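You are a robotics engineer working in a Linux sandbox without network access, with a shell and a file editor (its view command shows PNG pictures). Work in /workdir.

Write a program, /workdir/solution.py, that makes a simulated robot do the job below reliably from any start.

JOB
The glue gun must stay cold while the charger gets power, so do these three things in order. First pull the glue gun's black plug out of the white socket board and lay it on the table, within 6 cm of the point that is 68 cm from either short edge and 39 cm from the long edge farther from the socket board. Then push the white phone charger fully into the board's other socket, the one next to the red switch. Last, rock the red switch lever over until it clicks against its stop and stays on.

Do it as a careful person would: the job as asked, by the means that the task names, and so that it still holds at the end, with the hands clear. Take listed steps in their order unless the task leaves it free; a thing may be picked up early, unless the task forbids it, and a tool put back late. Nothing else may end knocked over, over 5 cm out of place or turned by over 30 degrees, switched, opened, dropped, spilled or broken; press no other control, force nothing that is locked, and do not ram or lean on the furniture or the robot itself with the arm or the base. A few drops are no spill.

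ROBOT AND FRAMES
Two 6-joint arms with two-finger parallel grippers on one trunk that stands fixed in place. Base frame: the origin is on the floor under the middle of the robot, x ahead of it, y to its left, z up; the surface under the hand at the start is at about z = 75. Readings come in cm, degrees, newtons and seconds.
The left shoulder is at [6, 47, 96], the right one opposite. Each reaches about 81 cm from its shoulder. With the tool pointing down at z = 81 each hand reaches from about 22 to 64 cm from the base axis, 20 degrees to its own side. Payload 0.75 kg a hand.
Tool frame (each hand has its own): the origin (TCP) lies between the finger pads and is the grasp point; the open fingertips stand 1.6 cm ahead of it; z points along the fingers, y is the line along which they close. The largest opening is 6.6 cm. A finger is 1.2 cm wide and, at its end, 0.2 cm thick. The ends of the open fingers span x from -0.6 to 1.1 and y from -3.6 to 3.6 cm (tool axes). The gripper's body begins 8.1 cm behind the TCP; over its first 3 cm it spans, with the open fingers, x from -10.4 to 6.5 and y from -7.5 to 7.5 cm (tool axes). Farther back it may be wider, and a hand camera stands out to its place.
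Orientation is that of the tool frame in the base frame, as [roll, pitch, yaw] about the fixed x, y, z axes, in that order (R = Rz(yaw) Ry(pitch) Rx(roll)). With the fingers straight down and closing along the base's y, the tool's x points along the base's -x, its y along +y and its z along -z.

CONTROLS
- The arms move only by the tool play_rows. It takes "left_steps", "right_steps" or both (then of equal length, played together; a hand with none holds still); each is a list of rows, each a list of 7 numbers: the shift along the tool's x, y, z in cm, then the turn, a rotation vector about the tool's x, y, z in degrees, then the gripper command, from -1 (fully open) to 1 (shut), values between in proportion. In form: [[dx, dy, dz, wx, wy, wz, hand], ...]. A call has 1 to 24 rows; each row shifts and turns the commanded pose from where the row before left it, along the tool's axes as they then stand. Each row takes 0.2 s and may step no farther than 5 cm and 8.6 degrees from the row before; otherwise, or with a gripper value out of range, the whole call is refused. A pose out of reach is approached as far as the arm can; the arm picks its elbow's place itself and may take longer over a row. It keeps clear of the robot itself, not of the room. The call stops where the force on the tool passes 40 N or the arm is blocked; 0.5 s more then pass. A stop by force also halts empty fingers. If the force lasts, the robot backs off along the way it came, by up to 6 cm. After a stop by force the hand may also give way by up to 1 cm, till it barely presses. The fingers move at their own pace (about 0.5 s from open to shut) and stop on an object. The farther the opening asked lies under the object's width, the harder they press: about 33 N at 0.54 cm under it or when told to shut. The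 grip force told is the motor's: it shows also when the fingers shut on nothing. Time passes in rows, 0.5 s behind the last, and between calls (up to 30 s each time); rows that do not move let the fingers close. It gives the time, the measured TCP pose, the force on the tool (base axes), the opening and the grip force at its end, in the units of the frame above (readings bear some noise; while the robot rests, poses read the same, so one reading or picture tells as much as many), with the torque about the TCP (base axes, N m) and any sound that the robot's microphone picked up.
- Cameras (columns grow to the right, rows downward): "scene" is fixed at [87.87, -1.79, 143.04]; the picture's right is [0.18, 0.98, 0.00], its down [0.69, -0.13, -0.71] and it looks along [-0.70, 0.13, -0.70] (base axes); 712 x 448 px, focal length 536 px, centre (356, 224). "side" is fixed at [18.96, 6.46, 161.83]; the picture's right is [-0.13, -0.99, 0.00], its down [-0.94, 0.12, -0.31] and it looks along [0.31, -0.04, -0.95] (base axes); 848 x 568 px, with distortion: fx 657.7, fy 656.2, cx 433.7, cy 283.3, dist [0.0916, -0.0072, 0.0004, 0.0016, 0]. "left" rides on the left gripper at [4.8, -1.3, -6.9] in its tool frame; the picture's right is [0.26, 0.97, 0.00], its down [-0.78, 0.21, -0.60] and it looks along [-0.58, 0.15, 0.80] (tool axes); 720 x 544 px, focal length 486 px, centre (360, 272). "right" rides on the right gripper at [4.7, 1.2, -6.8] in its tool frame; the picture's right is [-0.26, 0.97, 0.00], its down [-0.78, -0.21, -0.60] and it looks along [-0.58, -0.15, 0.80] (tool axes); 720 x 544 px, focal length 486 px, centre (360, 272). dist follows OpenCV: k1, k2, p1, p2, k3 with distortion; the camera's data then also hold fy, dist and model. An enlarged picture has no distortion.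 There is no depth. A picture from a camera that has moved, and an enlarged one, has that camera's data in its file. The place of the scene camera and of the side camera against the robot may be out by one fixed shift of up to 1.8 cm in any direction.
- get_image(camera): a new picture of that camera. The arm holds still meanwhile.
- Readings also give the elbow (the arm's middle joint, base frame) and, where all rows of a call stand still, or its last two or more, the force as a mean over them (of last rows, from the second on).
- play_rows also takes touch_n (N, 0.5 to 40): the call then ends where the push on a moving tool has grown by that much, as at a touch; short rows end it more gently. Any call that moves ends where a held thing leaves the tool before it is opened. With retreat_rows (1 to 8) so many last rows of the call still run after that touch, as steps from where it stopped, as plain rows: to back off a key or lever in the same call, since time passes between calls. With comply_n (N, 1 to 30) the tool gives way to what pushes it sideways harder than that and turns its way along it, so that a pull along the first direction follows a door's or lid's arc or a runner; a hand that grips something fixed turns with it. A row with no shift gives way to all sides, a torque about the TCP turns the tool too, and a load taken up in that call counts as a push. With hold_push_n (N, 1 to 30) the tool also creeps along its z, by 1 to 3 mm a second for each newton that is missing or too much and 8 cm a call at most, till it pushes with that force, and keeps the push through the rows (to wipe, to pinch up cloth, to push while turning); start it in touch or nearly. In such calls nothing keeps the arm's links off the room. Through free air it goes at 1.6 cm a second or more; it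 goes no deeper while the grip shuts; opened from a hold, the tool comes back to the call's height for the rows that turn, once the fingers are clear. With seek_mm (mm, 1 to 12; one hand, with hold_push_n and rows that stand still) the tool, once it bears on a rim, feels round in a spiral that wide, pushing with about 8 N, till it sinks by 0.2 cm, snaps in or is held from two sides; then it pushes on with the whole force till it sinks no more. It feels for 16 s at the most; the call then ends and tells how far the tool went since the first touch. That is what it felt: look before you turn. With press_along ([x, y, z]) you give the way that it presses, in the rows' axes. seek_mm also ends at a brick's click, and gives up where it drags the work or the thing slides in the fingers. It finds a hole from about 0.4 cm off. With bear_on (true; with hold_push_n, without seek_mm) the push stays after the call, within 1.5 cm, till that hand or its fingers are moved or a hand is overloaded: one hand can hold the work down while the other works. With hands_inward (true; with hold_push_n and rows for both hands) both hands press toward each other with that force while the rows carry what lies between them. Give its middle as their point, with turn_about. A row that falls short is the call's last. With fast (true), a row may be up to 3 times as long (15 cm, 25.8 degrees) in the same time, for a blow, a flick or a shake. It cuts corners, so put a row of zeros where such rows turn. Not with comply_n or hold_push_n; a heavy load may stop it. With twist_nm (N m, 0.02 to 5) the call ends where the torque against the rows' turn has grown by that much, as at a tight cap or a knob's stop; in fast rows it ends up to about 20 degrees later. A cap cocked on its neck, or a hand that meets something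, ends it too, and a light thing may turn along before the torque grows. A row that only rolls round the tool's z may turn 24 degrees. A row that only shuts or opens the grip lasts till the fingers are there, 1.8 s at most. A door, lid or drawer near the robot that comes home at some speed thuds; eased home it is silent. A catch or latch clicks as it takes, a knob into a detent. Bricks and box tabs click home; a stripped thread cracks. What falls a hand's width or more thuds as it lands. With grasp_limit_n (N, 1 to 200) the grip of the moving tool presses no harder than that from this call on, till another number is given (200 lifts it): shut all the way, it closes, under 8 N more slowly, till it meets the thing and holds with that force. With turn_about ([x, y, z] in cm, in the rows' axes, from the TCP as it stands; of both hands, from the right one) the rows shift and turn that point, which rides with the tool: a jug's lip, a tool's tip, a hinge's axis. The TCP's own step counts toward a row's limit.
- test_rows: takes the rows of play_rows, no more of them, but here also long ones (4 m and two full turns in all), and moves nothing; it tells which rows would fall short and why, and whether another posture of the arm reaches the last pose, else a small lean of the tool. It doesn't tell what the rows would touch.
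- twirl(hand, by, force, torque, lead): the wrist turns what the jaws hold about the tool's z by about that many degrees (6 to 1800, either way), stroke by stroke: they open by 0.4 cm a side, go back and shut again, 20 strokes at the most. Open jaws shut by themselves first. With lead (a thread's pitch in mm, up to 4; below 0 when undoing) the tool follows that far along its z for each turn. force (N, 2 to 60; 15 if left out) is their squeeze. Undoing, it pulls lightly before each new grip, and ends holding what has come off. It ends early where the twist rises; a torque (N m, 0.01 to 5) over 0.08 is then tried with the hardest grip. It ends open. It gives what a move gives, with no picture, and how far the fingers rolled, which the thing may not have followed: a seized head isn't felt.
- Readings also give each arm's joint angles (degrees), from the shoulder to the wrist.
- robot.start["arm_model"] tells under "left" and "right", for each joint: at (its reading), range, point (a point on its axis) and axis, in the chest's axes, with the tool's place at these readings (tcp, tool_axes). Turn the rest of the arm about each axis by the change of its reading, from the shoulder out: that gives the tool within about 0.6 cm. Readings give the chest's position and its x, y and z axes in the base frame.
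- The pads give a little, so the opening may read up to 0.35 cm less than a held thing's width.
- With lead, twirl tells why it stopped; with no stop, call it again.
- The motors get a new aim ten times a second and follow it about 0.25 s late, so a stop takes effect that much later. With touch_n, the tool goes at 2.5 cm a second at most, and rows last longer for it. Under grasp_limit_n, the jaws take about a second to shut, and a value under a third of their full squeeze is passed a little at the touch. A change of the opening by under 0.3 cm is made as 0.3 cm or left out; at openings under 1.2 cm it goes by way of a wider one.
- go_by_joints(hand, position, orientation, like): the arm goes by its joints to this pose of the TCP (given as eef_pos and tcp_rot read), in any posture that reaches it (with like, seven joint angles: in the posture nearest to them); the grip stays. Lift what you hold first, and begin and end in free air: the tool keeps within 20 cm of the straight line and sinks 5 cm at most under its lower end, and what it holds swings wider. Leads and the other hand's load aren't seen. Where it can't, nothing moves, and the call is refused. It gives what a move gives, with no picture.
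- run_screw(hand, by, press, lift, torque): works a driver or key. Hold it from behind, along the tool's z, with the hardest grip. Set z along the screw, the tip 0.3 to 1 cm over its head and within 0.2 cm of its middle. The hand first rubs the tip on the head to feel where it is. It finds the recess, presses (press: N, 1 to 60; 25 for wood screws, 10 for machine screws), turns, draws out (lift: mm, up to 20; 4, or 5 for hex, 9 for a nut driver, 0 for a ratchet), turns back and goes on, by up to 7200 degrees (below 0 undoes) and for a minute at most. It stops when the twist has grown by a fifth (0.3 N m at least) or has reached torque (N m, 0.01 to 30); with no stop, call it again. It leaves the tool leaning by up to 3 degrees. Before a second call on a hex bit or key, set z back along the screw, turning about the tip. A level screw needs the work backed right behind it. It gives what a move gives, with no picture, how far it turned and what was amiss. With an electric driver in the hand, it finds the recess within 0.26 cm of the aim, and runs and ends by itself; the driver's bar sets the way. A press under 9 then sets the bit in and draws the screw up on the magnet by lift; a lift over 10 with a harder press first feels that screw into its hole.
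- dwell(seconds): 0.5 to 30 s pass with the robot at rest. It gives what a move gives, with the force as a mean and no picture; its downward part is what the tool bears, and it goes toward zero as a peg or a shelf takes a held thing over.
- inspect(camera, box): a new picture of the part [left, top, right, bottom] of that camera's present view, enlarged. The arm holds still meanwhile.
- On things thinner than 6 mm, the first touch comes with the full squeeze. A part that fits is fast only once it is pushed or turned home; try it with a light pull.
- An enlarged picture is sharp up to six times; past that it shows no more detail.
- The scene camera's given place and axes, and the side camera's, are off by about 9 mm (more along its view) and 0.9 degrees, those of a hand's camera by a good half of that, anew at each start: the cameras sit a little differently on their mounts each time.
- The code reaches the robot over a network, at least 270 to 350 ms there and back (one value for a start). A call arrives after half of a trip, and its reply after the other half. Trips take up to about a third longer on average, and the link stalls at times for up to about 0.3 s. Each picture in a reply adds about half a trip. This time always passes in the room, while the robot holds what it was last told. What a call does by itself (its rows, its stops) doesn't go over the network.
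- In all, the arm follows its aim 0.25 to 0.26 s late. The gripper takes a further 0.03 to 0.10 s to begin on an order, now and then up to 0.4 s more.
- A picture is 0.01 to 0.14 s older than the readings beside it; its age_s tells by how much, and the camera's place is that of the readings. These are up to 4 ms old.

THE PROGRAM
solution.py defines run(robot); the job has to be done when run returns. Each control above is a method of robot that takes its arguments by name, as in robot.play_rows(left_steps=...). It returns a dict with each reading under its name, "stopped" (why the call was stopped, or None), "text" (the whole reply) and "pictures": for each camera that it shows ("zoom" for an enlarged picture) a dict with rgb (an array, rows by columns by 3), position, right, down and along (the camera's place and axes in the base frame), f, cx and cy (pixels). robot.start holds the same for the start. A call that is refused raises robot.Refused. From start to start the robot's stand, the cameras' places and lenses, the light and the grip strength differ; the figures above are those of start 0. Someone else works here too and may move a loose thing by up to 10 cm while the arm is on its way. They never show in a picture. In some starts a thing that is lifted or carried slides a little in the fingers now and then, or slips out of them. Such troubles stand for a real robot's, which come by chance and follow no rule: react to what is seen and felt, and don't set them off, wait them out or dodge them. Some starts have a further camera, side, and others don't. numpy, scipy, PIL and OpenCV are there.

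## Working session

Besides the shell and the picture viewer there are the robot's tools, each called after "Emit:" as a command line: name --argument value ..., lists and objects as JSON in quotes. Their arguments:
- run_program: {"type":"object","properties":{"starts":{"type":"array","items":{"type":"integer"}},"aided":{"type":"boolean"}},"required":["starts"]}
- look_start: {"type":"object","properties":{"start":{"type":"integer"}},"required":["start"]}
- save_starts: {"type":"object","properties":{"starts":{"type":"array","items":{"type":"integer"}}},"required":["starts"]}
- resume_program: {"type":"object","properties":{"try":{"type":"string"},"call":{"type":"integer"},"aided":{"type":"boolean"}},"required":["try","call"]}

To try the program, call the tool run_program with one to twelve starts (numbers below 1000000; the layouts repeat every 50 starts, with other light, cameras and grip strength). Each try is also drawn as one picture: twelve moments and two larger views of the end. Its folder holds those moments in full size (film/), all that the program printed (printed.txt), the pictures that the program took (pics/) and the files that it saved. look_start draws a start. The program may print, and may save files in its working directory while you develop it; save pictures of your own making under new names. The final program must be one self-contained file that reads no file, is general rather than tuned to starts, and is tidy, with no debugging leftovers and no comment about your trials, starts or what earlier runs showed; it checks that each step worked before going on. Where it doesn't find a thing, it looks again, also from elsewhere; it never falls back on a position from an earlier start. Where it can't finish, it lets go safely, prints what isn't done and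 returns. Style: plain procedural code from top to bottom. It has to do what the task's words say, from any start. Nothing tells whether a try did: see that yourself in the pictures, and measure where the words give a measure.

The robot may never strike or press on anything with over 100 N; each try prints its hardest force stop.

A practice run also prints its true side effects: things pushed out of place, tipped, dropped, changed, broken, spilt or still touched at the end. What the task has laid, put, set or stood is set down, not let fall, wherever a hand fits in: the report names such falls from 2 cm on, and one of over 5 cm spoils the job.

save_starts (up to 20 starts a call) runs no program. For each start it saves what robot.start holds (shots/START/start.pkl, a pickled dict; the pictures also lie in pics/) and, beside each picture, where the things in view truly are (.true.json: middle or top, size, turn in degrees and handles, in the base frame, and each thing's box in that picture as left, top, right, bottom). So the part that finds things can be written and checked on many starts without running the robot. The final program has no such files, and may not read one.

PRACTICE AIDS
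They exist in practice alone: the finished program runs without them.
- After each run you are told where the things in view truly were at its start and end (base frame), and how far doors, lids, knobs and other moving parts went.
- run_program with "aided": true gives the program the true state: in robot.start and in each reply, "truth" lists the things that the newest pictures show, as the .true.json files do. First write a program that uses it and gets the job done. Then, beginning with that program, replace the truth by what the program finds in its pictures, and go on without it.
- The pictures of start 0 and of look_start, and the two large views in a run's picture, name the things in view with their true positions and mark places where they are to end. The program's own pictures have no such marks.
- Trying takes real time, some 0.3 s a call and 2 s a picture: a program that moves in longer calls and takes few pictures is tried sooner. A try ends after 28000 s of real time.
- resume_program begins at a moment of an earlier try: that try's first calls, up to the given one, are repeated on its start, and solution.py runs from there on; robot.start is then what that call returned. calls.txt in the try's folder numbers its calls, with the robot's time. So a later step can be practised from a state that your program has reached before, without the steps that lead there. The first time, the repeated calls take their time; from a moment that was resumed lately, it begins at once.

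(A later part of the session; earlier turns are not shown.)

```bash
cd /workdir && ls && wc -l motion.py vision.py things.py finding.py job.py && cat build.sh && grep STEP runs/024_start*/log.txt | cut -c1-220 | head -80
```

```text
base.py
build.sh
dev.py
devtools.py
e.py
e1.py
e2.py
finding.py
idk.py
idk2.py
idk3.py
inj.py
job.py
k.py
keys.py
kin.py
mkcases.py
mont.py
motion.py
pics
rep.sh
runs
shapes.py
shots
sm.py
solution.py
start0
t1.py
t10.py
t11.py
t12.py
t13.py
t14.py
t15.py
t16.py
t17.py
t2.py
t3.py
t4.py
t5.py
t6.py
t7.py
t8.py
t9.py
tab.py
things.py
util.py
vision.py
  244 motion.py
  199 vision.py
   45 things.py
  149 finding.py
  321 job.py
  958 total
#!/bin/bash
# build.sh dev|final [job file]
cd /workdir
if [ "$1" = final ]; then cat head.py motion.py vision.py things.py finding.py job.py | grep -v '#DEV' > solution.py
else cat motion.py vision.py things.py finding.py devtools.py job.py $2 > solution.py; fi
python3 -m pyflakes solution.py 2>/dev/null; python3 -c "import ast;ast.parse(open('solution.py').read())"; wc -l solution.py
runs/024_start12/log.txt:STEP 0 None 4.1 [46.48 -5.5  83.98] [ 0.62  2.4  -1.88] [91.0, 4]
runs/024_start12/log.txt:STEP 1 None 4.1 [46.39 -5.6  86.85] [ 0.51  2.4  -1.85] [91.0, 6]
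runs/024_start12/log.txt:STEP 2 None 4.1 [46.48 -5.42 89.79] [ 0.52  2.42 -1.79] [91.0, 6]
runs/024_start12/log.txt:STEP 3 None 4.1 [46.43 -5.41 92.85] [ 0.47  2.51 -1.85] [91.0, 6]
runs/024_start12/log.txt:STEP 4 None 4.1 [50.83 -5.52 92.36] [ 0.57  2.52 -1.96] [92.0, 7]
runs/024_start12/log.txt:STEP 5 None 4.1 [55.2  -5.26 92.34] [ 0.6   2.56 -1.84] [92.0, 6]
runs/024_start12/log.txt:STEP 6 None 4.1 [55.1  -5.34 85.2 ] [ 0.5   2.54 -1.9 ] [91.0, 7]
runs/024_start12/log.txt:STEP 7 None 4.1 [55.2  -5.28 79.72] [ 0.5   2.58 -1.82] [91.0, 6]
runs/024_start21/log.txt:STEP 0 None 4.09 [44.5  -3.24 83.62] [ 2.6   0.04 -1.62] [91.0, 4]
runs/024_start21/log.txt:STEP 1 None 4.09 [44.49 -3.2  86.75] [ 2.51  0.1  -1.65] [90.0, 6]
runs/024_start21/log.txt:STEP 2 None 4.09 [44.54 -3.24 89.69] [ 2.56  0.04 -1.59] [90.0, 6]
runs/024_start21/log.txt:STEP 3 None 4.09 [44.58 -3.2  92.62] [ 2.62  0.1  -1.52] [90.0, 6]
runs/024_start21/log.txt:STEP 4 None 4.09 [48.99 -2.93 92.1 ] [ 2.71  0.03 -1.6 ] [90.0, 6]
runs/024_start21/log.txt:STEP 5 None 4.09 [53.81 -2.78 92.69] [ 3.19  0.08 -1.09] [90.0, 5]
runs/024_start21/log.txt:STEP 6 None 4.09 [53.21 -2.55 85.22] [ 2.59 -0.05 -1.52] [90.0, 7]
runs/024_start21/log.txt:STEP 7 None 4.09 [53.39 -2.53 80.15] [ 2.61  0.03 -1.55] [91.0, 6]
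runs/024_start7/log.txt:STEP 0 None 4.1 [ 45.23 -13.23  82.73] [ 1.77  0.03 -1.53] [91.0, 6]
runs/024_start7/log.txt:STEP 1 None 4.1 [ 45.13 -13.05  86.16] [ 1.77 -0.15 -1.46] [90.0, 10]
runs/024_start7/log.txt:STEP 2 None 4.1 [ 45.19 -13.32  89.27] [ 1.91 -0.28 -1.37] [89.0, 9]
runs/024_start7/log.txt:STEP 3 None 4.1 [ 45.12 -13.31  92.63] [ 1.88 -0.39 -1.43] [89.0, 9]
runs/024_start7/log.txt:STEP 4 None 4.1 [ 49.55 -13.84  92.47] [ 1.95 -0.46 -1.37] [89.0, 10]
runs/024_start7/log.txt:STEP 5 None 4.1 [ 54.12 -14.55  92.69] [ 2.08 -0.55 -1.39] [89.0, 10]
runs/024_start7/log.txt:STEP 6 None 4.1 [ 54.31 -14.46  85.51] [ 1.89 -0.34 -1.51] [89.0, 10]
runs/024_start7/log.txt:STEP 7 None 4.1 [ 54.23 -14.47  79.97] [ 1.77 -0.13 -1.57] [90.0, 10]
runs/024_start9/log.txt:STEP 0 None 4.09 [46.17 -2.09 83.65] [ 0.93 -1.21 -1.75] [91.0, 4]
runs/024_start9/log.txt:STEP 1 None 4.09 [46.1  -2.22 86.33] [ 0.8  -1.18 -1.63] [90.0, 6]
runs/024_start9/log.txt:STEP 2 None 4.09 [46.12 -2.17 89.44] [ 0.78 -1.13 -1.64] [90.0, 6]
runs/024_start9/log.txt:STEP 3 None 4.09 [46.19 -2.08 92.71] [ 0.81 -1.12 -1.71] [91.0, 6]
runs/024_start9/log.txt:STEP 4 None 4.09 [51.   -2.72 92.41] [ 0.9  -1.08 -1.71] [91.0, 6]
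runs/024_start9/log.txt:STEP 5 None 4.09 [55.83 -3.43 92.59] [ 0.87 -1.17 -1.69] [92.0, 6]
runs/024_start9/log.txt:STEP 6 None 4.09 [55.87 -3.43 85.68] [ 0.83 -1.17 -1.68] [91.0, 9]
runs/024_start9/log.txt:STEP 7 None 4.09 [55.91 -3.3  79.77] [ 0.79 -1.2  -1.77] [91.0, 9]
```

```bash
cd /workdir && cat job.py
```

```text
# ---------------------------------------------------------------- the glue gun's plug

PLUG_GRIP = frame([-0.5, 0, 1.9], pointing(35))          # the tool in the plug's frame
ARCH = 14                                                # how high the plug is carried


def grip_plug(right, board, plug):
    """Close the fingers on the plug, in its socket or loose. Gives the tool's pose in the plug's upright frame."""
    shape = BOARD_EMPTY + moved(PLUG, np.linalg.inv(board) @ plug)
    heading = (heading_of(board[:3, :3].T @ plug[:3, 0]) + 45) % 90 - 45
    upright = frame(place(plug, PLUG_MIDDLE) - PLUG_MIDDLE, board[:3, :3] @ turn([0, 0, heading]))
    view_from(right, upright @ frame([-8, 2, 6]) @ PLUG_GRIP, board, shape)
    for back, within in (([-3, 0, 3], 0.3), ([0, 0, 0], 0.15), ([0, 0, 0], 0.15)):
        move(right, upright @ frame(back) @ PLUG_GRIP, within, 1.5)
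        take_bearings(right, look(right), board, shape, FINE)
        if miss_of(right, upright @ PLUG_GRIP)[0] < 0.25:
            break
    take_hold(right)
    say(right, 'grip', upright @ PLUG_GRIP)  #DEV
    return np.linalg.inv(upright) @ true_pose(right)


def pull_plug(right):
    """Pull upward, harder and harder and rocking a little. True once the pins are free and the plug is still held."""
    gripped = true_pose(right)
    for force, axis in [(force, axis) for force in (14, 18, 22, 25, 28, 31) for axis in ([0, 0, 3], [3, 0, 0], [0, 3, 0])]:
        risen = true_pose(right)[2, 3] - gripped[2, 3]
        print('  pull', force, round(risen, 2), right['force'], right['width'])  #DEV
        if risen > PIN_LENGTH + 0.4 or not holds(right):
            return holds(right)
        work_along(right, shifted(gripped, risen * UP), force, axis)
    relax(right)
    return False


def lay_plug(right, board, spot, grip):
    """Stand the plug on the table; True if it was held all the way.

    Its stiff cord pushes back, so it goes on the spot's side that faces the board. It goes there in a
    high arch, which makes the cord bend upward instead of sweeping over the table.
    """
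    down = board @ frame([max(spot[0] - 2, BOARD_HALF_WIDTH + 3.4), spot[1], spot[2] + PIN_LENGTH]) @ grip
    above = shifted(down, ARCH * UP)
    move(right, above, 1.5, 2, via=[frame([*true_pose(right)[:2, 3], above[2, 3]], above[:3, :3])])
    if holds(right):
        move(right, shifted(down, 0.8 * UP), 0.4, 1.5)
    if holds(right):
        command(right, [pressing(right, shifted(down, -0.2 * UP), -6 * UP)], 0.5)
    say(right, 'down', down)  #DEV
    return holds(right)


def near_gun_socket(x, y):
    return np.hypot(x - 4, y - GUN_SOCKET[1, 3]) < 14


def find_plug(right, board):
    """The plug's pose, on the table or on the board, from one viewpoint after another."""
    attitudes = [board[:3, :3] @ turn([0, 0, heading]) for heading in range(-45, 45, 10)]
    heights = TABLE_HEIGHT + np.array([PIN_LENGTH, FACE_HEIGHT + PIN_LENGTH])
    for viewpoint in ([-4, -10, 14], [-8, -8, 14], [-5, -16, 15], [-8, -3, 12], [-12, -12, 20]):
        view = view_from(right, board @ frame(viewpoint, pointing(10)), board, BOARD_EMPTY)
        for pose, match, _ in search(view, board, PLUG, attitudes, heights, [0.6, 0.6, 1, 10, 10, 6], near_gun_socket):
            dev_fit('plug', view, PLUG, board, pose, match); print(round(shade_of(view, PLUG, pose), 2), tr('glue gun plug'), tr('small motor'))  #DEV
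            if match > 0.5 and shade_of(view, PLUG, pose) < -0.6:
                return pose
    raise GiveUp("the glue gun's plug was not found")


def plug_is_laid(board, spot, plug):
    x, y, z = place(np.linalg.inv(board) @ plug, np.zeros(3))
    return x > BOARD_HALF_WIDTH + 1.7 and z < 0 and np.hypot(max(abs(x - spot[0]) - 0.7, 0), y - spot[1]) < 5.8


def unplug_glue_gun(right, board, spot):
    plug = board @ GUN_SOCKET
    for _ in range(6):
        grip = grip_plug(right, board, plug)
        set_down = pull_plug(right) and lay_plug(right, board, spot, grip)
        let_go(right)
        plug = find_plug(right, board)
        if set_down and plug_is_laid(board, spot, plug):
            return
    raise GiveUp("the glue gun's plug does not lie at its place")


# ---------------------------------------------------------------- the charger

LYING = turn([0, -90, 0]) @ turn([0, 0, 180])            # the charger on its side, pins along x
CHARGER_GRIP = frame([-1.1, 0, 1.95], pointing(58))      # the tool in the charger's frame


def beside_board(x, y):
    return (np.hypot(x, y) < 35) & ((np.abs(x) > BOARD_HALF_WIDTH) | (y > BOARD_ENDS[1]))


def find_charger(left, board):
    """The pose of the charger where it lies, from one viewpoint after another."""
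    attitudes = [turn([0, 0, heading]) @ LYING @ turn([0, 0, roll]) for heading in range(0, 360, 10) for roll in (-35, 0, 35, 90)]
    for viewpoint, lean in (([3, 10, 16], 32), ([4, 14, 19], 46), ([4, 4, 19], 46), ([4, 20, 20], 38), ([-4, 8, 22], 32)):
        view = view_from(left, board @ frame(viewpoint, pointing(lean, 0, 180)), board, BOARD_EMPTY)
        for pose, match, _ in search(view, board, CHARGER, attitudes, [TABLE_HEIGHT + 2.1], [0.6, 0.4, 0.4, 5, 5, 8], beside_board):
            dev_fit('charger', view, CHARGER, board @ frame(rotation=LYING), pose, match); print(round(shade_of(view, CHARGER, pose), 2), tr('phone charger'))  #DEV
            if match > 0.67 and shade_of(view, CHARGER, pose) > -0.6:
                return pose
    raise GiveUp("the charger was not found")


def settled(charger):
    """The pose into which closing fingers bring a charger that lies a little rolled or tipped."""
    return frame(place(charger, CHARGER_MIDDLE), turn([0, 0, heading_of(-charger[:3, 2])]) @ LYING) @ frame(-CHARGER_MIDDLE)


def take_charger(left, charger):
    """Grip the lying charger, looking again on the way in. Gives its pose in the tool's frame, or None."""
    if abs(charger[2, 1]) > 0.9 or not reaches(left, settled(charger) @ CHARGER_GRIP):
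        raise GiveUp("the charger lies so that the left hand cannot take it")
    for back, within in ((6, 0.4), (0, 0.25), (0, 0.25)):
        move(left, settled(charger) @ CHARGER_GRIP @ frame([0, 0, -back]), within, 1.5)
        view = look(left)
        seen, match, _ = fit(view, CHARGER, charger, [0.5, 0.5, 0.5, 2, 2, 2])
        dev_fit('charger', view, CHARGER, charger, seen, match)  #DEV
        if match < 0.55:
            return None
        charger = seen
        if miss_of(left, settled(charger) @ CHARGER_GRIP)[0] < 0.35:
            break
    take_hold(left)
    held = np.linalg.inv(true_pose(left)) @ settled(charger)
    if holds(left):
        move(left, shifted(true_pose(left), 5 * UP), 1, 1.5)
    say(left, 'lifted')  #DEV
    return look_at_held(left, held)[0] if holds(left) else None


def look_at_held(left, held):
    """The charger's pose in the tool's frame as the camera shows it now, and the view with the charger masked."""
    view = look(left)
    whole = dict(view, free=np.ones_like(view["free"]))
    guess = true_pose(left) @ held
    pose, match, _ = fit(whole, CHARGER, guess, [0.2, 0.1, 0.2, 2, 3, 2], 1500)
    if match < 0.62:
        pose, match, _ = max((pose, match, None), fit(whole, CHARGER, guess, [0.7, 0.15, 0.7, 4, 12, 3], 12000), key=lambda found: found[1])
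    dev_fit('held', view, CHARGER, guess, pose, match)  #DEV
    if match < 0.5:
        pose = guess
    view["free"] &= 1 - cover(view, CHARGER, pose, 3)
    return np.linalg.inv(true_pose(left)) @ pose, view


def carry_charger(left, board, held, bearings):
    """Turn the pins down. The way leads up and out beyond the board, which lays the cable clear of socket and switch."""
    above = [board @ frame(point) @ np.linalg.inv(held) for point in ([12, 9, 10], [12, 9, 19], [12, 8, 6], [3, 0, 4])]
    travel(left, above[0], 3)
    left.update(bearings)
    for pose in above[1:]:
        if holds(left):
            move(left, pose, 1.5)


def start_pins(left, board, held):
    """Bring the pins over the holes by eye and push them in a little. Gives the charger's pose in the tool's frame, or None."""
    hover = frame([0, 0, PIN_LENGTH + 0.5])
    for _ in range(4):
        move(left, board @ frame([-3.5, 0, PIN_LENGTH + 1]) @ np.linalg.inv(held), 0.4, 1)
        for doubt in ([0.8, 0.8, 0.6, 2, 2, 2], FINE, FINE, FINE, FINE):
            if not holds(left):
                return None
            held, view = look_at_held(left, held)
            take_bearings(left, view, board, BOARD_EMPTY, doubt)
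            miss = np.linalg.inv(board @ hover) @ true_pose(left) @ held
            print('charger at', six(board, true_pose(left) @ held), tr('phone charger'))  #DEV
            if np.hypot(*place(miss, [0, 0, -PIN_LENGTH])[:2]) < 0.18 and np.linalg.norm(turn_vector(miss[:3, :3])) < 2.5:
                break
            move(left, board @ hover @ np.linalg.inv(held), 0.15, 1)
        for height, force in ((PIN_LENGTH, 3), (1.5, 8), (1.0, 14)):
            command(left, [pressing(left, board @ frame([0, 0, height]) @ np.linalg.inv(held), -force * UP)], 0.3)
        print('started', six(board, true_pose(left) @ held))  #DEV
        if gap_of(left, board, held) < PIN_LENGTH - 0.35:
            return held
        move(left, board @ frame([0, 0, PIN_LENGTH + 1]) @ np.linalg.inv(held), 0.5, 1)
    raise GiveUp("the charger's pins do not find the holes")


def gap_of(left, board, held):
    return (true_pose(left) @ held)[2, 3] - board[2, 3]


def push_home(left, board, held):
    """Push harder and harder until the charger snaps in. True if it was heard to."""
    left["heard"] = ""
    for force, axis in [(force, axis) for force in (20, 24, 28, 32) for axis in ([0, 0, 1.5], [0, 1.5, 0])]:
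        home = "snap" in left["heard"]
        work_along(left, board @ np.linalg.inv(held), -force, [0, 0, 0] if home else axis)
        print('  push', force, six(board, true_pose(left) @ held), left['force'])  #DEV
        if home or not holds(left):
            break
    relax(left)
    return "snap" in left["heard"]


def charger_gap(left, board):
    """How far the charger's body stands off the socket's face, or None if it is not in the socket."""
    for viewpoint in ([-7, 2, 8], [-8, 5, 10], [-8, -2, 10]):
        view = view_from(left, board @ frame(viewpoint, pointing(35)), board, BOARD_CHARGING)
        pose, match, _ = fit(view, CHARGER[-1:], board @ frame([0, 0, 0.3]), [0.03, 0.03, 0.6, 1, 1, 1], 500)
        dev_fit('gap', view, CHARGER[-1:], board, pose, match); print(tr('phone charger'))  #DEV
        if match > 0.5:
            return pose[2, 3] - board[2, 3]
    return None


def plug_in_charger(left, board):
    for viewpoint in (frame([-9, 2, 11], pointing(35)), frame([-9, 0, 3.5]) @ CHARGER_GRIP):
        view_from(left, board @ viewpoint, board, BOARD_EMPTY)
    bearings = {"twist": left["twist"], "offset": left["offset"]}
    gap = None
    for _ in range(7):
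        if gap is None:
            held = take_charger(left, find_charger(left, board))
            if held is not None:
                carry_charger(left, board, held, bearings)
                held = start_pins(left, board, held) if holds(left) else None
        else:
            left.update(bearings)
            grip = board @ frame([0, 0, gap + 0.4]) @ CHARGER_GRIP
            move(left, grip, 0.2, 1.5, via=[grip @ frame([0, 0, -6])])
            set_grip(left, 0)
            held = np.linalg.inv(true_pose(left)) @ board @ frame([0, 0, gap])
        if held is None:
            let_go(left)
            continue
        bearings = {"twist": left["twist"], "offset": left["offset"]}
        snapped = push_home(left, board, held)
        let_go(left)
        gap = charger_gap(left, board)
        if gap is not None and gap < (0.3 if snapped else 0.1):
            return
    raise GiveUp("the charger is not fully in its socket")


# ---------------------------------------------------------------- the switch

FINGERTIP = frame([0.69, 0, 1.6])                        # the lower corner of the shut fingers, in the tool's frame


def rocker_angle(left, board):
    """The rocker's angle by eye: about -12 degrees when it is off, 12 when it is on."""
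    pivot = board @ frame(ROCKER_PIVOT)
    shape = moved(rocker(0), frame(-ROCKER_PIVOT))
    for viewpoint in ([-8, 4, 8], [-8, 7, 9], [-9, 1, 10]):
        view = view_from(left, board @ frame(viewpoint, pointing(28)), board, BOARD_CHARGING)
        pose, match, _ = fit(view, shape, pivot, [0.06, 0.06, 0.06, 0.3, 12, 0.3], 300)
        dev_fit('rocker', view, shape, pivot, pose, match); print(T.get('socket board switch', {}).get('now'))  #DEV
        if match > 0.35:
            return turn_vector(pivot[:3, :3].T @ pose[:3, :3])[1]
    return np.nan


def press_rocker(left, board, strongest):
    """Press the rocker's raised end down with the shut fingertips, harder and harder. True if it was heard to click."""
    def tip_at(x, z):
        return board @ frame(ROCKER_PIVOT + [x, 0, z], pointing(30)) @ np.linalg.inv(FINGERTIP)

    view_from(left, tip_at(-8, 7), board, BOARD_CHARGING + rocker(-12))
    set_grip(left, 0)
    for x, z, within in ((-1.5, 3, 0.3), (0.8, 1.4, 0.15), (0.8, 1.4, 0.15)):
        move(left, tip_at(x, z), within, 1.5)
        take_bearings(left, look(left), board, BOARD_CHARGING + rocker(-12), FINE)
        if miss_of(left, tip_at(0.8, 1.4))[0] < 0.25:
            break
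    say(left, 'over', tip_at(0.8, 1.4))  #DEV
    left["heard"] = ""
    for force in np.arange(4, strongest + 1, 2.5):
        command(left, [pressing(left, tip_at(0.9, 0.4), -force * UP)], 0.4)
        say(left, force, tip_at(0.8, 0.4))  #DEV
        if "click" in left["heard"] or left["stopped"]:
            break
    move(left, tip_at(-3, 6), 1.5, 1.5, via=[tip_at(0.8, 3)])
    set_grip(left, FULLY_OPEN)
    return "click" in left["heard"]


def switch_on(left, board):
    for strongest in (16, 24, 28, 32, 32):
        clicked = press_rocker(left, board, strongest)
        angle = rocker_angle(left, board)
        if angle > 6 or (clicked and not angle < 0):
            return
    raise GiveUp("the switch does not stay on")


# ---------------------------------------------------------------- the job

def run(robot):
    robot = Spy(robot)  #DEV
    left, right = new_arm(robot, "left"), new_arm(robot, "right")
    undone = ["laying the glue gun's plug on the table", "plugging in the charger", "switching the board on"]
    try:
        views = [new_view(robot.start["pictures"][camera]) for camera in ("scene", "side") if camera in robot.start["pictures"]]
        views += [calibrate_camera(left), calibrate_camera(right)]
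        board = find_board(robot, left, right, views)
        park(left)
        spot = find_spot(right, board, views)
        views.clear()
        print(board[:3, 3], spot)  #DEV
        unplug_glue_gun(right, board, spot)
        undone.pop(0)
        park(right)
        plug_in_charger(left, board)
        undone.pop(0)
        switch_on(left, board)
        undone.pop(0)
        park(left)
        print("Done: the glue gun is unplugged, the charger is in and the switch is on.")
        look(left); shot(robot, 'end', around=place(board, [12, 0, 0]), size=32); print('END', tr('glue gun plug'), tr('phone charger'), tr('small motor'), T['socket board switch']['now']) if T else 0  #DEV
    except (GiveUp, robot.Refused) as trouble:
        print(f"Stopped: {trouble}. Not done: {', '.join(undone) or 'parking the arm'}.")
        for arm in (left, right):
            withdraw(arm)
```

```bash
cd /workdir && cat motion.py
```

```text
import re

import cv2
import numpy as np
from scipy.spatial.transform import Rotation

# ---------------------------------------------------------------- the arms

JOINTS = [0, 1, 3, 4, 5, 6]                              # the readings' third joint is a dummy
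STIFFNESS = np.array([4.0, 2.7, 4.5, 0.9, 1.3, 0.24])    # N m per degree of each joint's servo
USUAL_LEAD = np.array([[-0.15, -1.9, -0.45, -0.3, -0.25, -0.05],     # degrees by which each joint trails its aim
                       [0.2, 0.5, 0.35, 0.1, 0.25, 0.25]])           # going down, and going up
LEAD_RANGE = np.array([0.6, 2.0, 1.0, 0.8, 0.8, 0.8])
FULLY_OPEN = 6.6
UP = np.array([0.0, 0.0, 1.0])


class GiveUp(Exception):
    """A step could not be done; the message says which."""


def turn(vector):
    """The rotation matrix of a rotation vector in degrees."""
    return cv2.Rodrigues(np.radians(np.asarray(vector, float)))[0]


def turn_vector(matrix):
    return Rotation.from_matrix(matrix).as_rotvec(degrees=True)


def frame(position=(0, 0, 0), rotation=np.eye(3)):
    pose = np.eye(4)
    pose[:3, :3], pose[:3, 3] = rotation, position
    return pose


def place(pose, points):
    return np.asarray(points, float) @ pose[:3, :3].T + pose[:3, 3]


def shifted(pose, by):
    return frame(by) @ pose


def pointing(lean, heading=0.0, spin=0.0):
    """Tool axes: fingers down, leant forward, swung about the vertical, spun about themselves."""
    return turn([0, 0, heading]) @ turn([0, -lean, 0]) @ np.diag([-1.0, 1.0, -1.0]) @ turn([0, 0, spin])


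def forward(arm, angles):
    """The tool's pose at these joint angles, and its Jacobian in cm and radians per radian."""
    model, pose, axes, points = arm["model"], np.eye(4), [], []
    for joint, angle in zip(JOINTS, angles):
        axis, point = np.array(model["axis"][joint]), np.array(model["point"][joint])
        axis = axis / np.linalg.norm(axis)
        axes.append(pose[:3, :3] @ axis)
        points.append(place(pose, point))
        rotation = turn(axis * (angle - model["at"][joint]))
        pose = pose @ frame(point - rotation @ point, rotation)
    pose = pose @ frame(model["tcp"], Rotation.from_matrix(np.array(model["tool_axes"]).T).as_matrix())
    jacobian = np.vstack([np.cross(axes, pose[:3, 3] - np.array(points)).T, np.array(axes).T])
    return shifted(pose, arm["chest"]), jacobian


def inverse(arm, pose):
    """The joint angles, near the present ones, that put the tool at this pose."""
    angles = arm["angles"].copy()
    weight = np.array([1, 1, 1, 20, 20, 20.0])
    for _ in range(40):
        now, jacobian = forward(arm, angles)
        miss = weight * np.r_[pose[:3, 3] - now[:3, 3], np.radians(turn_vector(pose[:3, :3] @ now[:3, :3].T))]
        if np.linalg.norm(miss) < 1e-3:
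            break
        jacobian = weight[:, None] * jacobian
        step = np.degrees(np.linalg.solve(jacobian.T @ jacobian + 0.5 * np.eye(6), jacobian.T @ miss))
        angles += step / max(1.0, np.abs(step).max() / 15)
    return angles


def new_arm(robot, side):
    arm = {"robot": robot, "side": side, "model": robot.start["arm_model"][side],
           "chest": np.array(robot.start["chest position"]), "grip": -1.0,
           "twist": np.eye(3), "offset": np.zeros(3), "heard": "",
           "lead": USUAL_LEAD.copy()}
    take_readings(arm, robot.start)
    arm["aim"] = arm["read"]
    return arm


def take_readings(arm, reply):
    side = arm["side"]
    rotation = Rotation.from_euler("xyz", reply[side + "_tcp_rot"], degrees=True).as_matrix()
    arm.update(read=frame(reply[side + "_eef_pos"], rotation), angles=np.array(reply[side + "_joint angles"])[JOINTS],
               width=reply[side + "_width"], stopped=reply["stopped"])
    arm["force"] = np.array(reply[side + "_contact_force"])  #DEV
    arm["heard"] += " ".join(line for line in reply["text"].splitlines() if line.startswith("heard"))


def true_pose(arm):
    """Where the tool is: the reading, corrected by what its camera last showed."""
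    return frame(arm["read"][:3, 3] + arm["offset"], arm["twist"] @ arm["read"][:3, :3])


def as_read(arm, pose):
    return frame(pose[:3, 3] - arm["offset"], arm["twist"].T @ pose[:3, :3])


def play(arm, rows):
    take_readings(arm, arm["robot"].play_rows(**{arm["side"] + "_steps": rows}))
    if arm["stopped"]:
        arm["aim"] = arm["read"]


def rows_in_reach(arm, rows):
    """How many of these rows the arm can follow before one falls short."""
    answer = arm["robot"].test_rows(**{arm["side"] + "_steps": rows})["text"]
    short = re.search(r"fall short: rows? (\d+)", answer)
    if short or 'short' in answer: print('   SHORT', len(rows), answer[:200])  #DEV
    return int(short[1]) - 1 if short else len(rows)


def reaches(arm, pose):
    step = np.linalg.inv(arm["aim"]) @ as_read(arm, pose)
    return rows_in_reach(arm, [np.r_[step[:3, 3], turn_vector(step[:3, :3]), arm["grip"]].tolist()]) == 1


def command(arm, aims, pace=3.0):
    """Lead the commanded pose through these poses on straight lines; False if the arm was stopped or cannot reach."""
    rows, poses = [], [arm["aim"]]
    for aim in aims:
        shift, rotation = aim[:3, 3] - poses[-1][:3, 3], turn_vector(poses[-1][:3, :3].T @ aim[:3, :3])
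        count = int(max(1, np.ceil(np.linalg.norm(shift) / pace), np.ceil(np.linalg.norm(rotation) / min(8, 4 * pace))))
        for _ in range(count):
            rows.append(np.r_[poses[-1][:3, :3].T @ shift / count, rotation / count, arm["grip"]].tolist())
            poses.append(frame(poses[-1][:3, 3] + shift / count, poses[-1][:3, :3] @ turn(rotation / count)))
    for first in range(0, len(rows), 24):
        steps = rows[first:first + 24]
        count = rows_in_reach(arm, steps)
        arm["aim"] = poses[first + count]
        if count:
            play(arm, steps[:count])
        if count < len(steps) or arm["stopped"]:
            return False
    return True


def nudge(arm, pose, pace=3.0, via=()):
    """One move to a pose. Each joint is aimed past its goal by the lead that its friction asks for."""
    goal = inverse(arm, as_read(arm, pose))
    start = inverse(arm, arm["read"])
    way = goal - (inverse(arm, as_read(arm, via[-1])) if via else start)
    lead = np.where(way > 0, arm["lead"][1], arm["lead"][0])
    lead = np.where(np.abs(way) < 0.07, arm["lead"].mean(axis=0), lead)
    if not command(arm, [as_read(arm, point) for point in via] + [forward(arm, goal + lead)[0]], pace):
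        return False
    short = goal - inverse(arm, arm["read"])
    if np.abs(short).max() < 2.5:
        for joint in np.flatnonzero(np.abs(way) >= 0.07):
            arm["lead"][int(way[joint] > 0), joint] += np.clip(short[joint], -0.6, 0.6) * (0.7 if joint == 1 else 0.4)
        arm["lead"] = np.clip(arm["lead"], USUAL_LEAD - LEAD_RANGE, USUAL_LEAD + LEAD_RANGE)
    return True


def miss_of(arm, pose):
    now = true_pose(arm)
    return np.linalg.norm(pose[:3, 3] - now[:3, 3]), np.linalg.norm(turn_vector(pose[:3, :3] @ now[:3, :3].T))


def move(arm, pose, within=1.5, pace=3.0, via=()):
    """Move to a pose and correct until the tool is within so many cm of it; False if it was stopped."""
    for attempt in range(6):
        if not nudge(arm, pose, pace, () if attempt else via):
            return False
        distance, angle = miss_of(arm, pose)
        if distance < within and angle < 0.5 + 4 * within:
            break
    return True


def pressing(arm, pose, force):
    """The aim under which the soft joints make the tool, at this pose, exert this force and no torque."""
    angles = inverse(arm, as_read(arm, pose))
    torques = forward(arm, angles)[1][:3].T @ np.asarray(force, float) / 100
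    return forward(arm, angles + torques / STIFFNESS + arm["lead"].mean(axis=0))[0]


def set_grip(arm, opening):
    arm["grip"] = float(np.clip(1 - 2 * opening / FULLY_OPEN, -1, 1))
    play(arm, [[0, 0, 0, 0, 0, 0, arm["grip"]]] * 3)


def work_along(arm, pose, force, axis):
    """At this pose, push up (or down, below zero) with this force while rocking a little about one axis."""
    rocked = [frame(pose[:3, 3], turn(way * np.asarray(axis, float)) @ pose[:3, :3]) for way in (0, 1, -1, 0)]
    command(arm, [pressing(arm, each, force * UP) for each in rocked], 0.8)


def relax(arm):
    """Take the load off the soft joints, so that the tool stays put when the fingers open."""
    command(arm, [pressing(arm, true_pose(arm), np.zeros(3))], 1.0)


def holds(arm):
    return arm["grip"] == 1 and 3.3 < arm["width"] < 5


def travel(arm, pose, within=1.5):
    """Go to a pose by way of free air. A half turn of the hand goes round by the side on which the wrist has room."""
    for pace, back in ((3, 0), (1.5, 3), (1.5, 3)):
        here = true_pose(arm)
        level = max(here[2, 3], pose[2, 3], 90)
        via = [shifted(here, [-back, 0, level - here[2, 3]])]
        if miss_of(arm, pose)[1] > 110:
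            via.append(frame([*(here[:2, 3] + pose[:2, 3]) / 2, level], pointing(40, 0, 90)))
        via.append(shifted(pose, UP * (level - pose[2, 3])))
        if move(arm, pose, within, pace, via) or (arm["grip"] == 1 and not holds(arm)):
            return


def park(arm):
    travel(arm, frame([33, 28 if arm["side"] == "left" else -28, 100], pointing(20)), 3)


def take_hold(arm):
    set_grip(arm, 0)
    arm["taken_at"] = true_pose(arm)


def let_go(arm):
    """Open gently and draw the fingers back."""
    set_grip(arm, min(arm["width"] + 0.6, FULLY_OPEN))
    set_grip(arm, FULLY_OPEN)
    move(arm, shifted(true_pose(arm) @ frame([0, 0, -3]), 4 * UP), 2)


def withdraw(arm):
    """Put back whatever the hand holds and take the arm out of the way."""
    try:
        if holds(arm):
            travel(arm, shifted(arm["taken_at"], 0.3 * UP), 0.4)
            let_go(arm)
        park(arm)
    except arm["robot"].Refused as refusal:
        print(f"The {arm['side']} arm stays where it is: {refusal}")
```

```bash
cd /workdir && cat vision.py things.py
```

```text
# ---------------------------------------------------------------- fitting outlines to pictures
# A shape is a list of convex parts. Each is known by the kind of edge that its outline makes.

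EDGE, LINE, DARK, RED = range(4)        # any step, a thin dark line, darker inside, redder inside


def part(points, kind, weight, solid=False):
    return {"points": np.asarray(points, float), "kind": kind, "weight": weight, "solid": solid}


def block(x, y, z, corner=0.0):
    """Points on a box between these limits, with its upright edges rounded."""
    angles = np.radians([quarter * 90 + step for quarter in range(4) for step in range(0, 91, 15)])
    signs = np.repeat([[1, 1], [-1, 1], [-1, -1], [1, -1]], 7, axis=0)
    rim = np.mean([x, y], axis=1) + signs * (np.ptp([x, y], axis=1) / 2 - corner)
    rim = rim + corner * np.c_[np.cos(angles), np.sin(angles)]
    return np.vstack([np.c_[rim, np.full(len(rim), height)] for height in z])


def round_block(x, y, z, radius):
    return block((x - radius, x + radius), (y - radius, y + radius), z, radius)


def new_view(picture):
    """A picture without distortion, as logarithmic colours, with its camera's pose and matrix."""
    matrix = np.array([[picture["f"], 0, picture["cx"] - 0.5], [0, picture.get("fy", picture["f"]), picture["cy"] - 0.5], [0, 0, 1]])
    rgb = np.asarray(picture["rgb"], np.uint8)
    free = np.ones(rgb.shape[:2], np.uint8)
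    if picture.get("dist") is not None:
        rgb, free = (cv2.undistort(image, matrix, np.array(picture["dist"], float)) for image in (rgb, free))
        free = cv2.erode(free, np.ones((7, 7), np.uint8))
    colours = np.log(cv2.GaussianBlur(rgb.astype(np.float32), (0, 0), 0.9) + 25)
    axes = Rotation.from_matrix(np.array([picture["right"], picture["down"], picture["along"]]).T).as_matrix()
    grain = np.median(np.abs(np.gradient(colours, axis=1))[rgb > np.median(rgb) * 0.8])
    return {"colours": colours, "matrix": matrix, "pose": frame(picture["position"], axes),
            "faint": 0.003 + 2 * float(grain), "free": free}


def project(view, poses, points):
    """The pixels of points that are given in a thing's frame, for one pose of it or for many."""
    camera = view["matrix"] @ (np.linalg.inv(view["pose"]) @ poses)[..., :3, :]
    rays = np.swapaxes(camera[..., :3] @ points.T + camera[..., 3:], -1, -2)
    return rays[..., :2] / np.maximum(rays[..., 2:], 0.3)


def on_level(view, pixels, height):
    """Where the rays through these pixels meet a level plane."""
    rays = np.c_[pixels, np.ones(len(pixels))] @ np.linalg.inv(view["matrix"]).T @ view["pose"][:3, :3].T
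    return view["pose"][:3, 3] + rays * (height - view["pose"][2, 3]) / np.minimum(rays[:, 2:], -1e-3)


def lookup(image, pixels, *layers):
    """The image's values at these pixels; zero outside it."""
    columns, rows = np.moveaxis(np.rint(pixels).astype(int), -1, 0)
    height, width = image.shape[-2:]
    inside = (columns >= 0) & (columns < width) & (rows >= 0) & (rows < height)
    return image[(*layers, rows.clip(0, height - 1), columns.clip(0, width - 1))] * inside


def cover(view, shape, pose, margin=0):
    """The mask of the pixels that a shape covers."""
    mask = np.zeros_like(view["free"])
    for piece in shape:
        hull = cv2.convexHull(np.rint(project(view, pose, piece["points"])).astype(np.int32))
        cv2.fillConvexPoly(mask, hull, 1)
        cv2.polylines(mask, [hull], True, 1, 2 * margin + 1)
    return mask


def outline(view, shape, pose, step):
    """Points along the outlines, so many pixels apart, with their tangents, kinds, weights and parts."""
    pixels = [project(view, pose, piece["points"]).astype(np.float32) for piece in shape]
    hulls = [cv2.convexHull(corners, returnPoints=False)[:, 0] for corners in pixels]
    rows = []
    for number, (piece, corners, hull) in enumerate(zip(shape, pixels, hulls)):
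        loop = np.r_[hull, hull[0]]
        lengths = np.r_[0, np.cumsum(np.linalg.norm(np.diff(corners[loop], axis=0), axis=1))]
        count = int(np.clip(lengths[-1] / step, 12, 1200 / step))
        marks = (np.arange(count) + 0.5) * lengths[-1] / count
        points, ahead = (np.stack([np.interp(at, lengths, axis) for axis in piece["points"][loop].T], axis=1)
                         for at in (marks, marks + 0.3))
        shown = np.ones(count, bool)
        for other in range(number + 1, len(shape)):
            if shape[other]["solid"]:
                shown &= np.array([cv2.pointPolygonTest(pixels[other][hulls[other]], spot.tolist(), True) < -1.5
                                   for spot in project(view, pose, points)])
        rows.append(np.c_[points, ahead, np.tile([piece["kind"], piece["weight"] / count, number], (count, 1))][shown])
    rows = np.vstack(rows)
    return rows[:, :3], rows[:, 3:6], rows[:, 6].astype(int), rows[:, 7], rows[:, 8].astype(int)


def outward(view, poses, points, ahead):
    """The pixels of outline points, and the outline's outward normals there."""
    pixels = project(view, poses, points)
    tangents = project(view, poses, ahead) - pixels
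    return pixels, tangents[..., ::-1] * [1, -1] / (np.linalg.norm(tangents, axis=-1, keepdims=True) + 1e-9)


def strengths(view, slope, bend):
    """From the colours' first and second derivatives across an outline: each kind's strength, 1 being just clear."""
    return np.stack([np.sqrt(np.mean(slope ** 2, axis=-1)) / view["faint"], bend.mean(axis=-1) / (0.7 * view["faint"]),
                     slope.mean(axis=-1) / 0.07, (slope[..., 1] - slope[..., 0]) / 0.06]).clip(0)


def edge_maps(view):
    """At half size, for each kind and for 16 directions: how near a clear edge is, beyond what is usual around."""
    if "maps" not in view:
        down, across = np.gradient(view["colours"], axis=(0, 1))
        (down_down, down_across), across_across = np.gradient(down, axis=(0, 1)), np.gradient(across, axis=1)
        free = cv2.erode(view["free"], np.ones((5, 5), np.uint8))
        raw, strongest, maps = [], 0, []
        for angle in np.arange(16) * np.pi / 8:
            cos, sin = np.float32(np.cos(angle)), np.float32(np.sin(angle))
            bend = sin * sin * down_down + 2 * sin * cos * down_across + cos * cos * across_across
            layers = strengths(view, cos * across + sin * down, bend)
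            strongest = np.maximum(strongest, layers)
            raw.append(layers.astype(np.float16))
        while raw:
            layers = raw.pop(0).astype(np.float32)
            layers = np.clip(layers - 0.7, 0, 1) * (layers > 0.92 * strongest) * free
            near = [cv2.dilate(cv2.blur(layer, (3, 3)), np.ones((5, 5), np.uint8))[::2, ::2] for layer in layers]
            near = [cv2.blur(layer, (3, 3)) for layer in near]
            maps.append(np.float16([layer - cv2.blur(layer, (25, 25)) for layer in near]))
        view["maps"] = np.array(maps)
    return view["maps"]


def varied(pose, changes):
    """The pose, shifted (cm) and turned (degrees) in its own axes by each of these six-vectors."""
    poses = np.tile(np.eye(4), (len(changes), 1, 1))
    poses[:, :3, :3] = Rotation.from_rotvec(changes[:, 3:], degrees=True).as_matrix()
    poses[:, :3, 3] = changes[:, :3]
    return pose @ poses


def rough_scores(view, shape, poses, like):
    """How well the outline that the shape has at one pose lies on edges when it is put at each of the others."""
    points, ahead, kinds, weights, _ = outline(view, shape, like, 14)
    scores = []
    for first in range(0, len(poses), 500):
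        pixels, normals = outward(view, poses[first:first + 500], points, ahead)
        directions = np.rint(np.arctan2(normals[..., 1], normals[..., 0]) * 8 / np.pi).astype(int) % 16
        scores.append(lookup(edge_maps(view), pixels / 2, directions, kinds) @ weights)
    return np.concatenate(scores)


def nearest_edges(view, pixels, normals, kinds, reach):
    """Along each normal: how many pixels away the likeliest edge lies, and how clear it is (0 to 1)."""
    steps = np.arange(-reach - 3, reach + 4)
    spots = pixels[:, None] + steps[:, None] * normals[:, None]
    along = normals[:, None, ::-1] * [1, -1]
    profiles = np.mean([cv2.remap(view["colours"], (spots + side * along).astype(np.float32), None, cv2.INTER_LINEAR,
                                  borderMode=cv2.BORDER_REPLICATE) for side in (-1.5, 0, 1.5)], axis=0)
    each = np.arange(len(pixels))
    strength = strengths(view, np.gradient(profiles, axis=1)[:, 1:-1], np.diff(profiles, 2, axis=1))[kinds, each]
    before, peak, after = strength[:, 1:-3], strength[:, 2:-2], strength[:, 3:-1]
    clear = np.clip(peak - 0.5, 0, 1) * (peak >= before) * (peak > after) * lookup(view["free"], spots[:, 3:-3])
    best = np.argmax(clear * (1 + 0.1 * np.log1p(peak)) * (1 - 0.5 * np.abs(steps[3:-3]) / reach), axis=1)
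    between = 0.5 * (after - before) / np.maximum(2 * peak - before - after, 1e-6)
    return steps[3:-3][best] + between[each, best].clip(-0.5, 0.5), clear[each, best]


def refine(view, shape, guess, spread, change, reaches):
    """Draw the outline onto the edges. Gives the change from the guess and, for each part, the weight in view and matched."""
    probes = np.vstack([np.zeros(6), 0.01 * np.eye(6)])
    for reach in reaches:
        pose = varied(guess, change[None])[0]
        points, ahead, kinds, weights, parts = outline(view, shape, pose, 4)
        pixels, normals = outward(view, pose, points, ahead)
        offsets, clear = nearest_edges(view, pixels, normals, kinds, reach)
        for _ in range(4):
            moved = np.sum((project(view, varied(guess, change + probes), points) - pixels) * normals, axis=-1)
            slopes, misses = (moved[1:] - moved[0]) / 0.01, offsets - moved[0]
            trust = 10 * weights * clear / (1 + (misses / (0.3 * reach)) ** 2) ** 2
            change = change + np.linalg.solve((slopes * trust) @ slopes.T + np.diag(spread ** -2), (slopes * trust) @ misses - change / spread ** 2)
    weights = weights * lookup(view["free"], pixels)
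    matched = weights * clear * np.exp(-(misses / 1.5) ** 2)
    return change, np.bincount(parts, weights, len(shape)), np.bincount(parts, matched, len(shape))


def fit(view, shape, guess, spread, tries=6000, reaches=(8, 6, 4, 3, 3)):
    """The best pose near a guess whose errors have this spread (cm, degrees), and how much of the outline it matches."""
    spread, random = np.array(spread, float), np.random.default_rng(0)
    changes = np.vstack([np.zeros(6), random.normal(size=(tries, 6)) * spread])
    scores = rough_scores(view, shape, varied(guess, changes), guess)
    fits = []
    for _ in range(5):
        change = changes[np.argmax(scores)]
        scores[np.linalg.norm(changes[:, :3] - change[:3], axis=1) < 0.5 * spread[:3].max()] = -np.inf
        for narrowing in (0.4, 0.2, 0.1):
            near = change + np.vstack([np.zeros(6), random.normal(size=(400, 6)) * narrowing * np.minimum(spread, [1, 1, 1, 6, 6, 6])])
            change = near[np.argmax(rough_scores(view, shape, varied(guess, near), varied(guess, change[None])[0]))]
        fits.append(refine(view, shape, guess, spread, change, reaches))
    for reach in (24, 14, 0):
        change, seen, matched = max(fits, key=lambda found: found[2].sum() - 0.03 * np.sum((found[0] / spread) ** 2))
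        if reach:
            fits.append(refine(view, shape, guess, spread, change, (reach, reach, 8, 5, 3, 3)))
    return varied(guess, change[None])[0], matched.sum() / (seen.sum() + 1), matched / (seen + 1e-6)

# ---------------------------------------------------------------- the things (cm)
# The board's frame lies on the free socket's face: y points to the switch, z up. The frame of the plug or
# the charger lies between the roots of its pins, so that it matches its socket's frame once it is home.

TABLE_HEIGHT = 75.0
FACE_HEIGHT = 3.1                                        # of the sockets' faces over the table
BOARD_HALF_WIDTH = 4.8
BOARD_ENDS = (-16, 14)
PIN_LENGTH = 1.9
GUN_SOCKET = frame([0, -10, 0])
ROCKER_PIVOT = np.array([0, 10.8, -0.6])
PLUG_MIDDLE = np.array([0, 0, 1.0])
CHARGER_MIDDLE = np.array([0, 0, 2.0])


def moved(shape, pose):
    return [dict(piece, points=place(pose, piece["points"])) for piece in shape]


def rocker(angle):
    body = part(block((-1.2, 1.2), (-0.74, 0.74), [-0.32, 0.43], 0.15), RED, 4, solid=True)
    return moved([body], frame(ROCKER_PIVOT, turn([0, angle, 0])))


def fingers(opening):
    finger = np.vstack([block((-0.3, 0.69), (0, 0.17), [1.6]), block((-2.42, 1.96), (0.57, 2.7), [-4.5])])
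    return [part((finger + [0, opening / 2, 0]) * [1, side, 1], DARK, 8) for side in (1, -1)]


def pin(y):
    tip = np.vstack([round_block(0, y, [-1.8], 0.213), round_block(0, y, [-PIN_LENGTH], 0.13)])
    return [part(tip, EDGE, 2), part(block((-0.05, 0.05), sorted((y, 1.32 * y)), [0, -1.76]), EDGE, 3),
            part(round_block(0, y, [0, -1.8], 0.213), EDGE, 3, solid=True)]


FACE = [part(block((-4.175, 4.175), (-4.175, 4.175), [-0.15], 0.3), EDGE, 3, solid=True), part(round_block(0, 0, [0], 2.495), LINE, 4)]
HOLES = [part(round_block(0, y, [0], 0.25), DARK, 1.5) for y in (-0.95, 0.95)]
BASE = [part(block((-BOARD_HALF_WIDTH, BOARD_HALF_WIDTH), BOARD_ENDS, [-1], 0.3), EDGE, 4)] + FACE + moved(FACE, GUN_SOCKET)
PLUG = [part(block((-2.19, 2.07), (-2.03, 2.03), [0, 2], 0.8), DARK, 4, solid=True)]
CHARGER = pin(-0.95) + pin(0.95) + [part(np.vstack([block((-2.11, 2.11), (-2, 2), [0, 3.81], 0.78),
                                                    block((-1.94, 1.94), (-1.83, 1.83), [3.98], 0.61)]), EDGE, 10, solid=True)]
BOARD_AT_FIRST = BASE + HOLES + rocker(-12) + moved(PLUG, GUN_SOCKET)
BOARD_EMPTY = BASE + HOLES + moved(HOLES, GUN_SOCKET) + rocker(-12)
BOARD_CHARGING = BASE + moved(HOLES, GUN_SOCKET) + CHARGER[-1:]
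```

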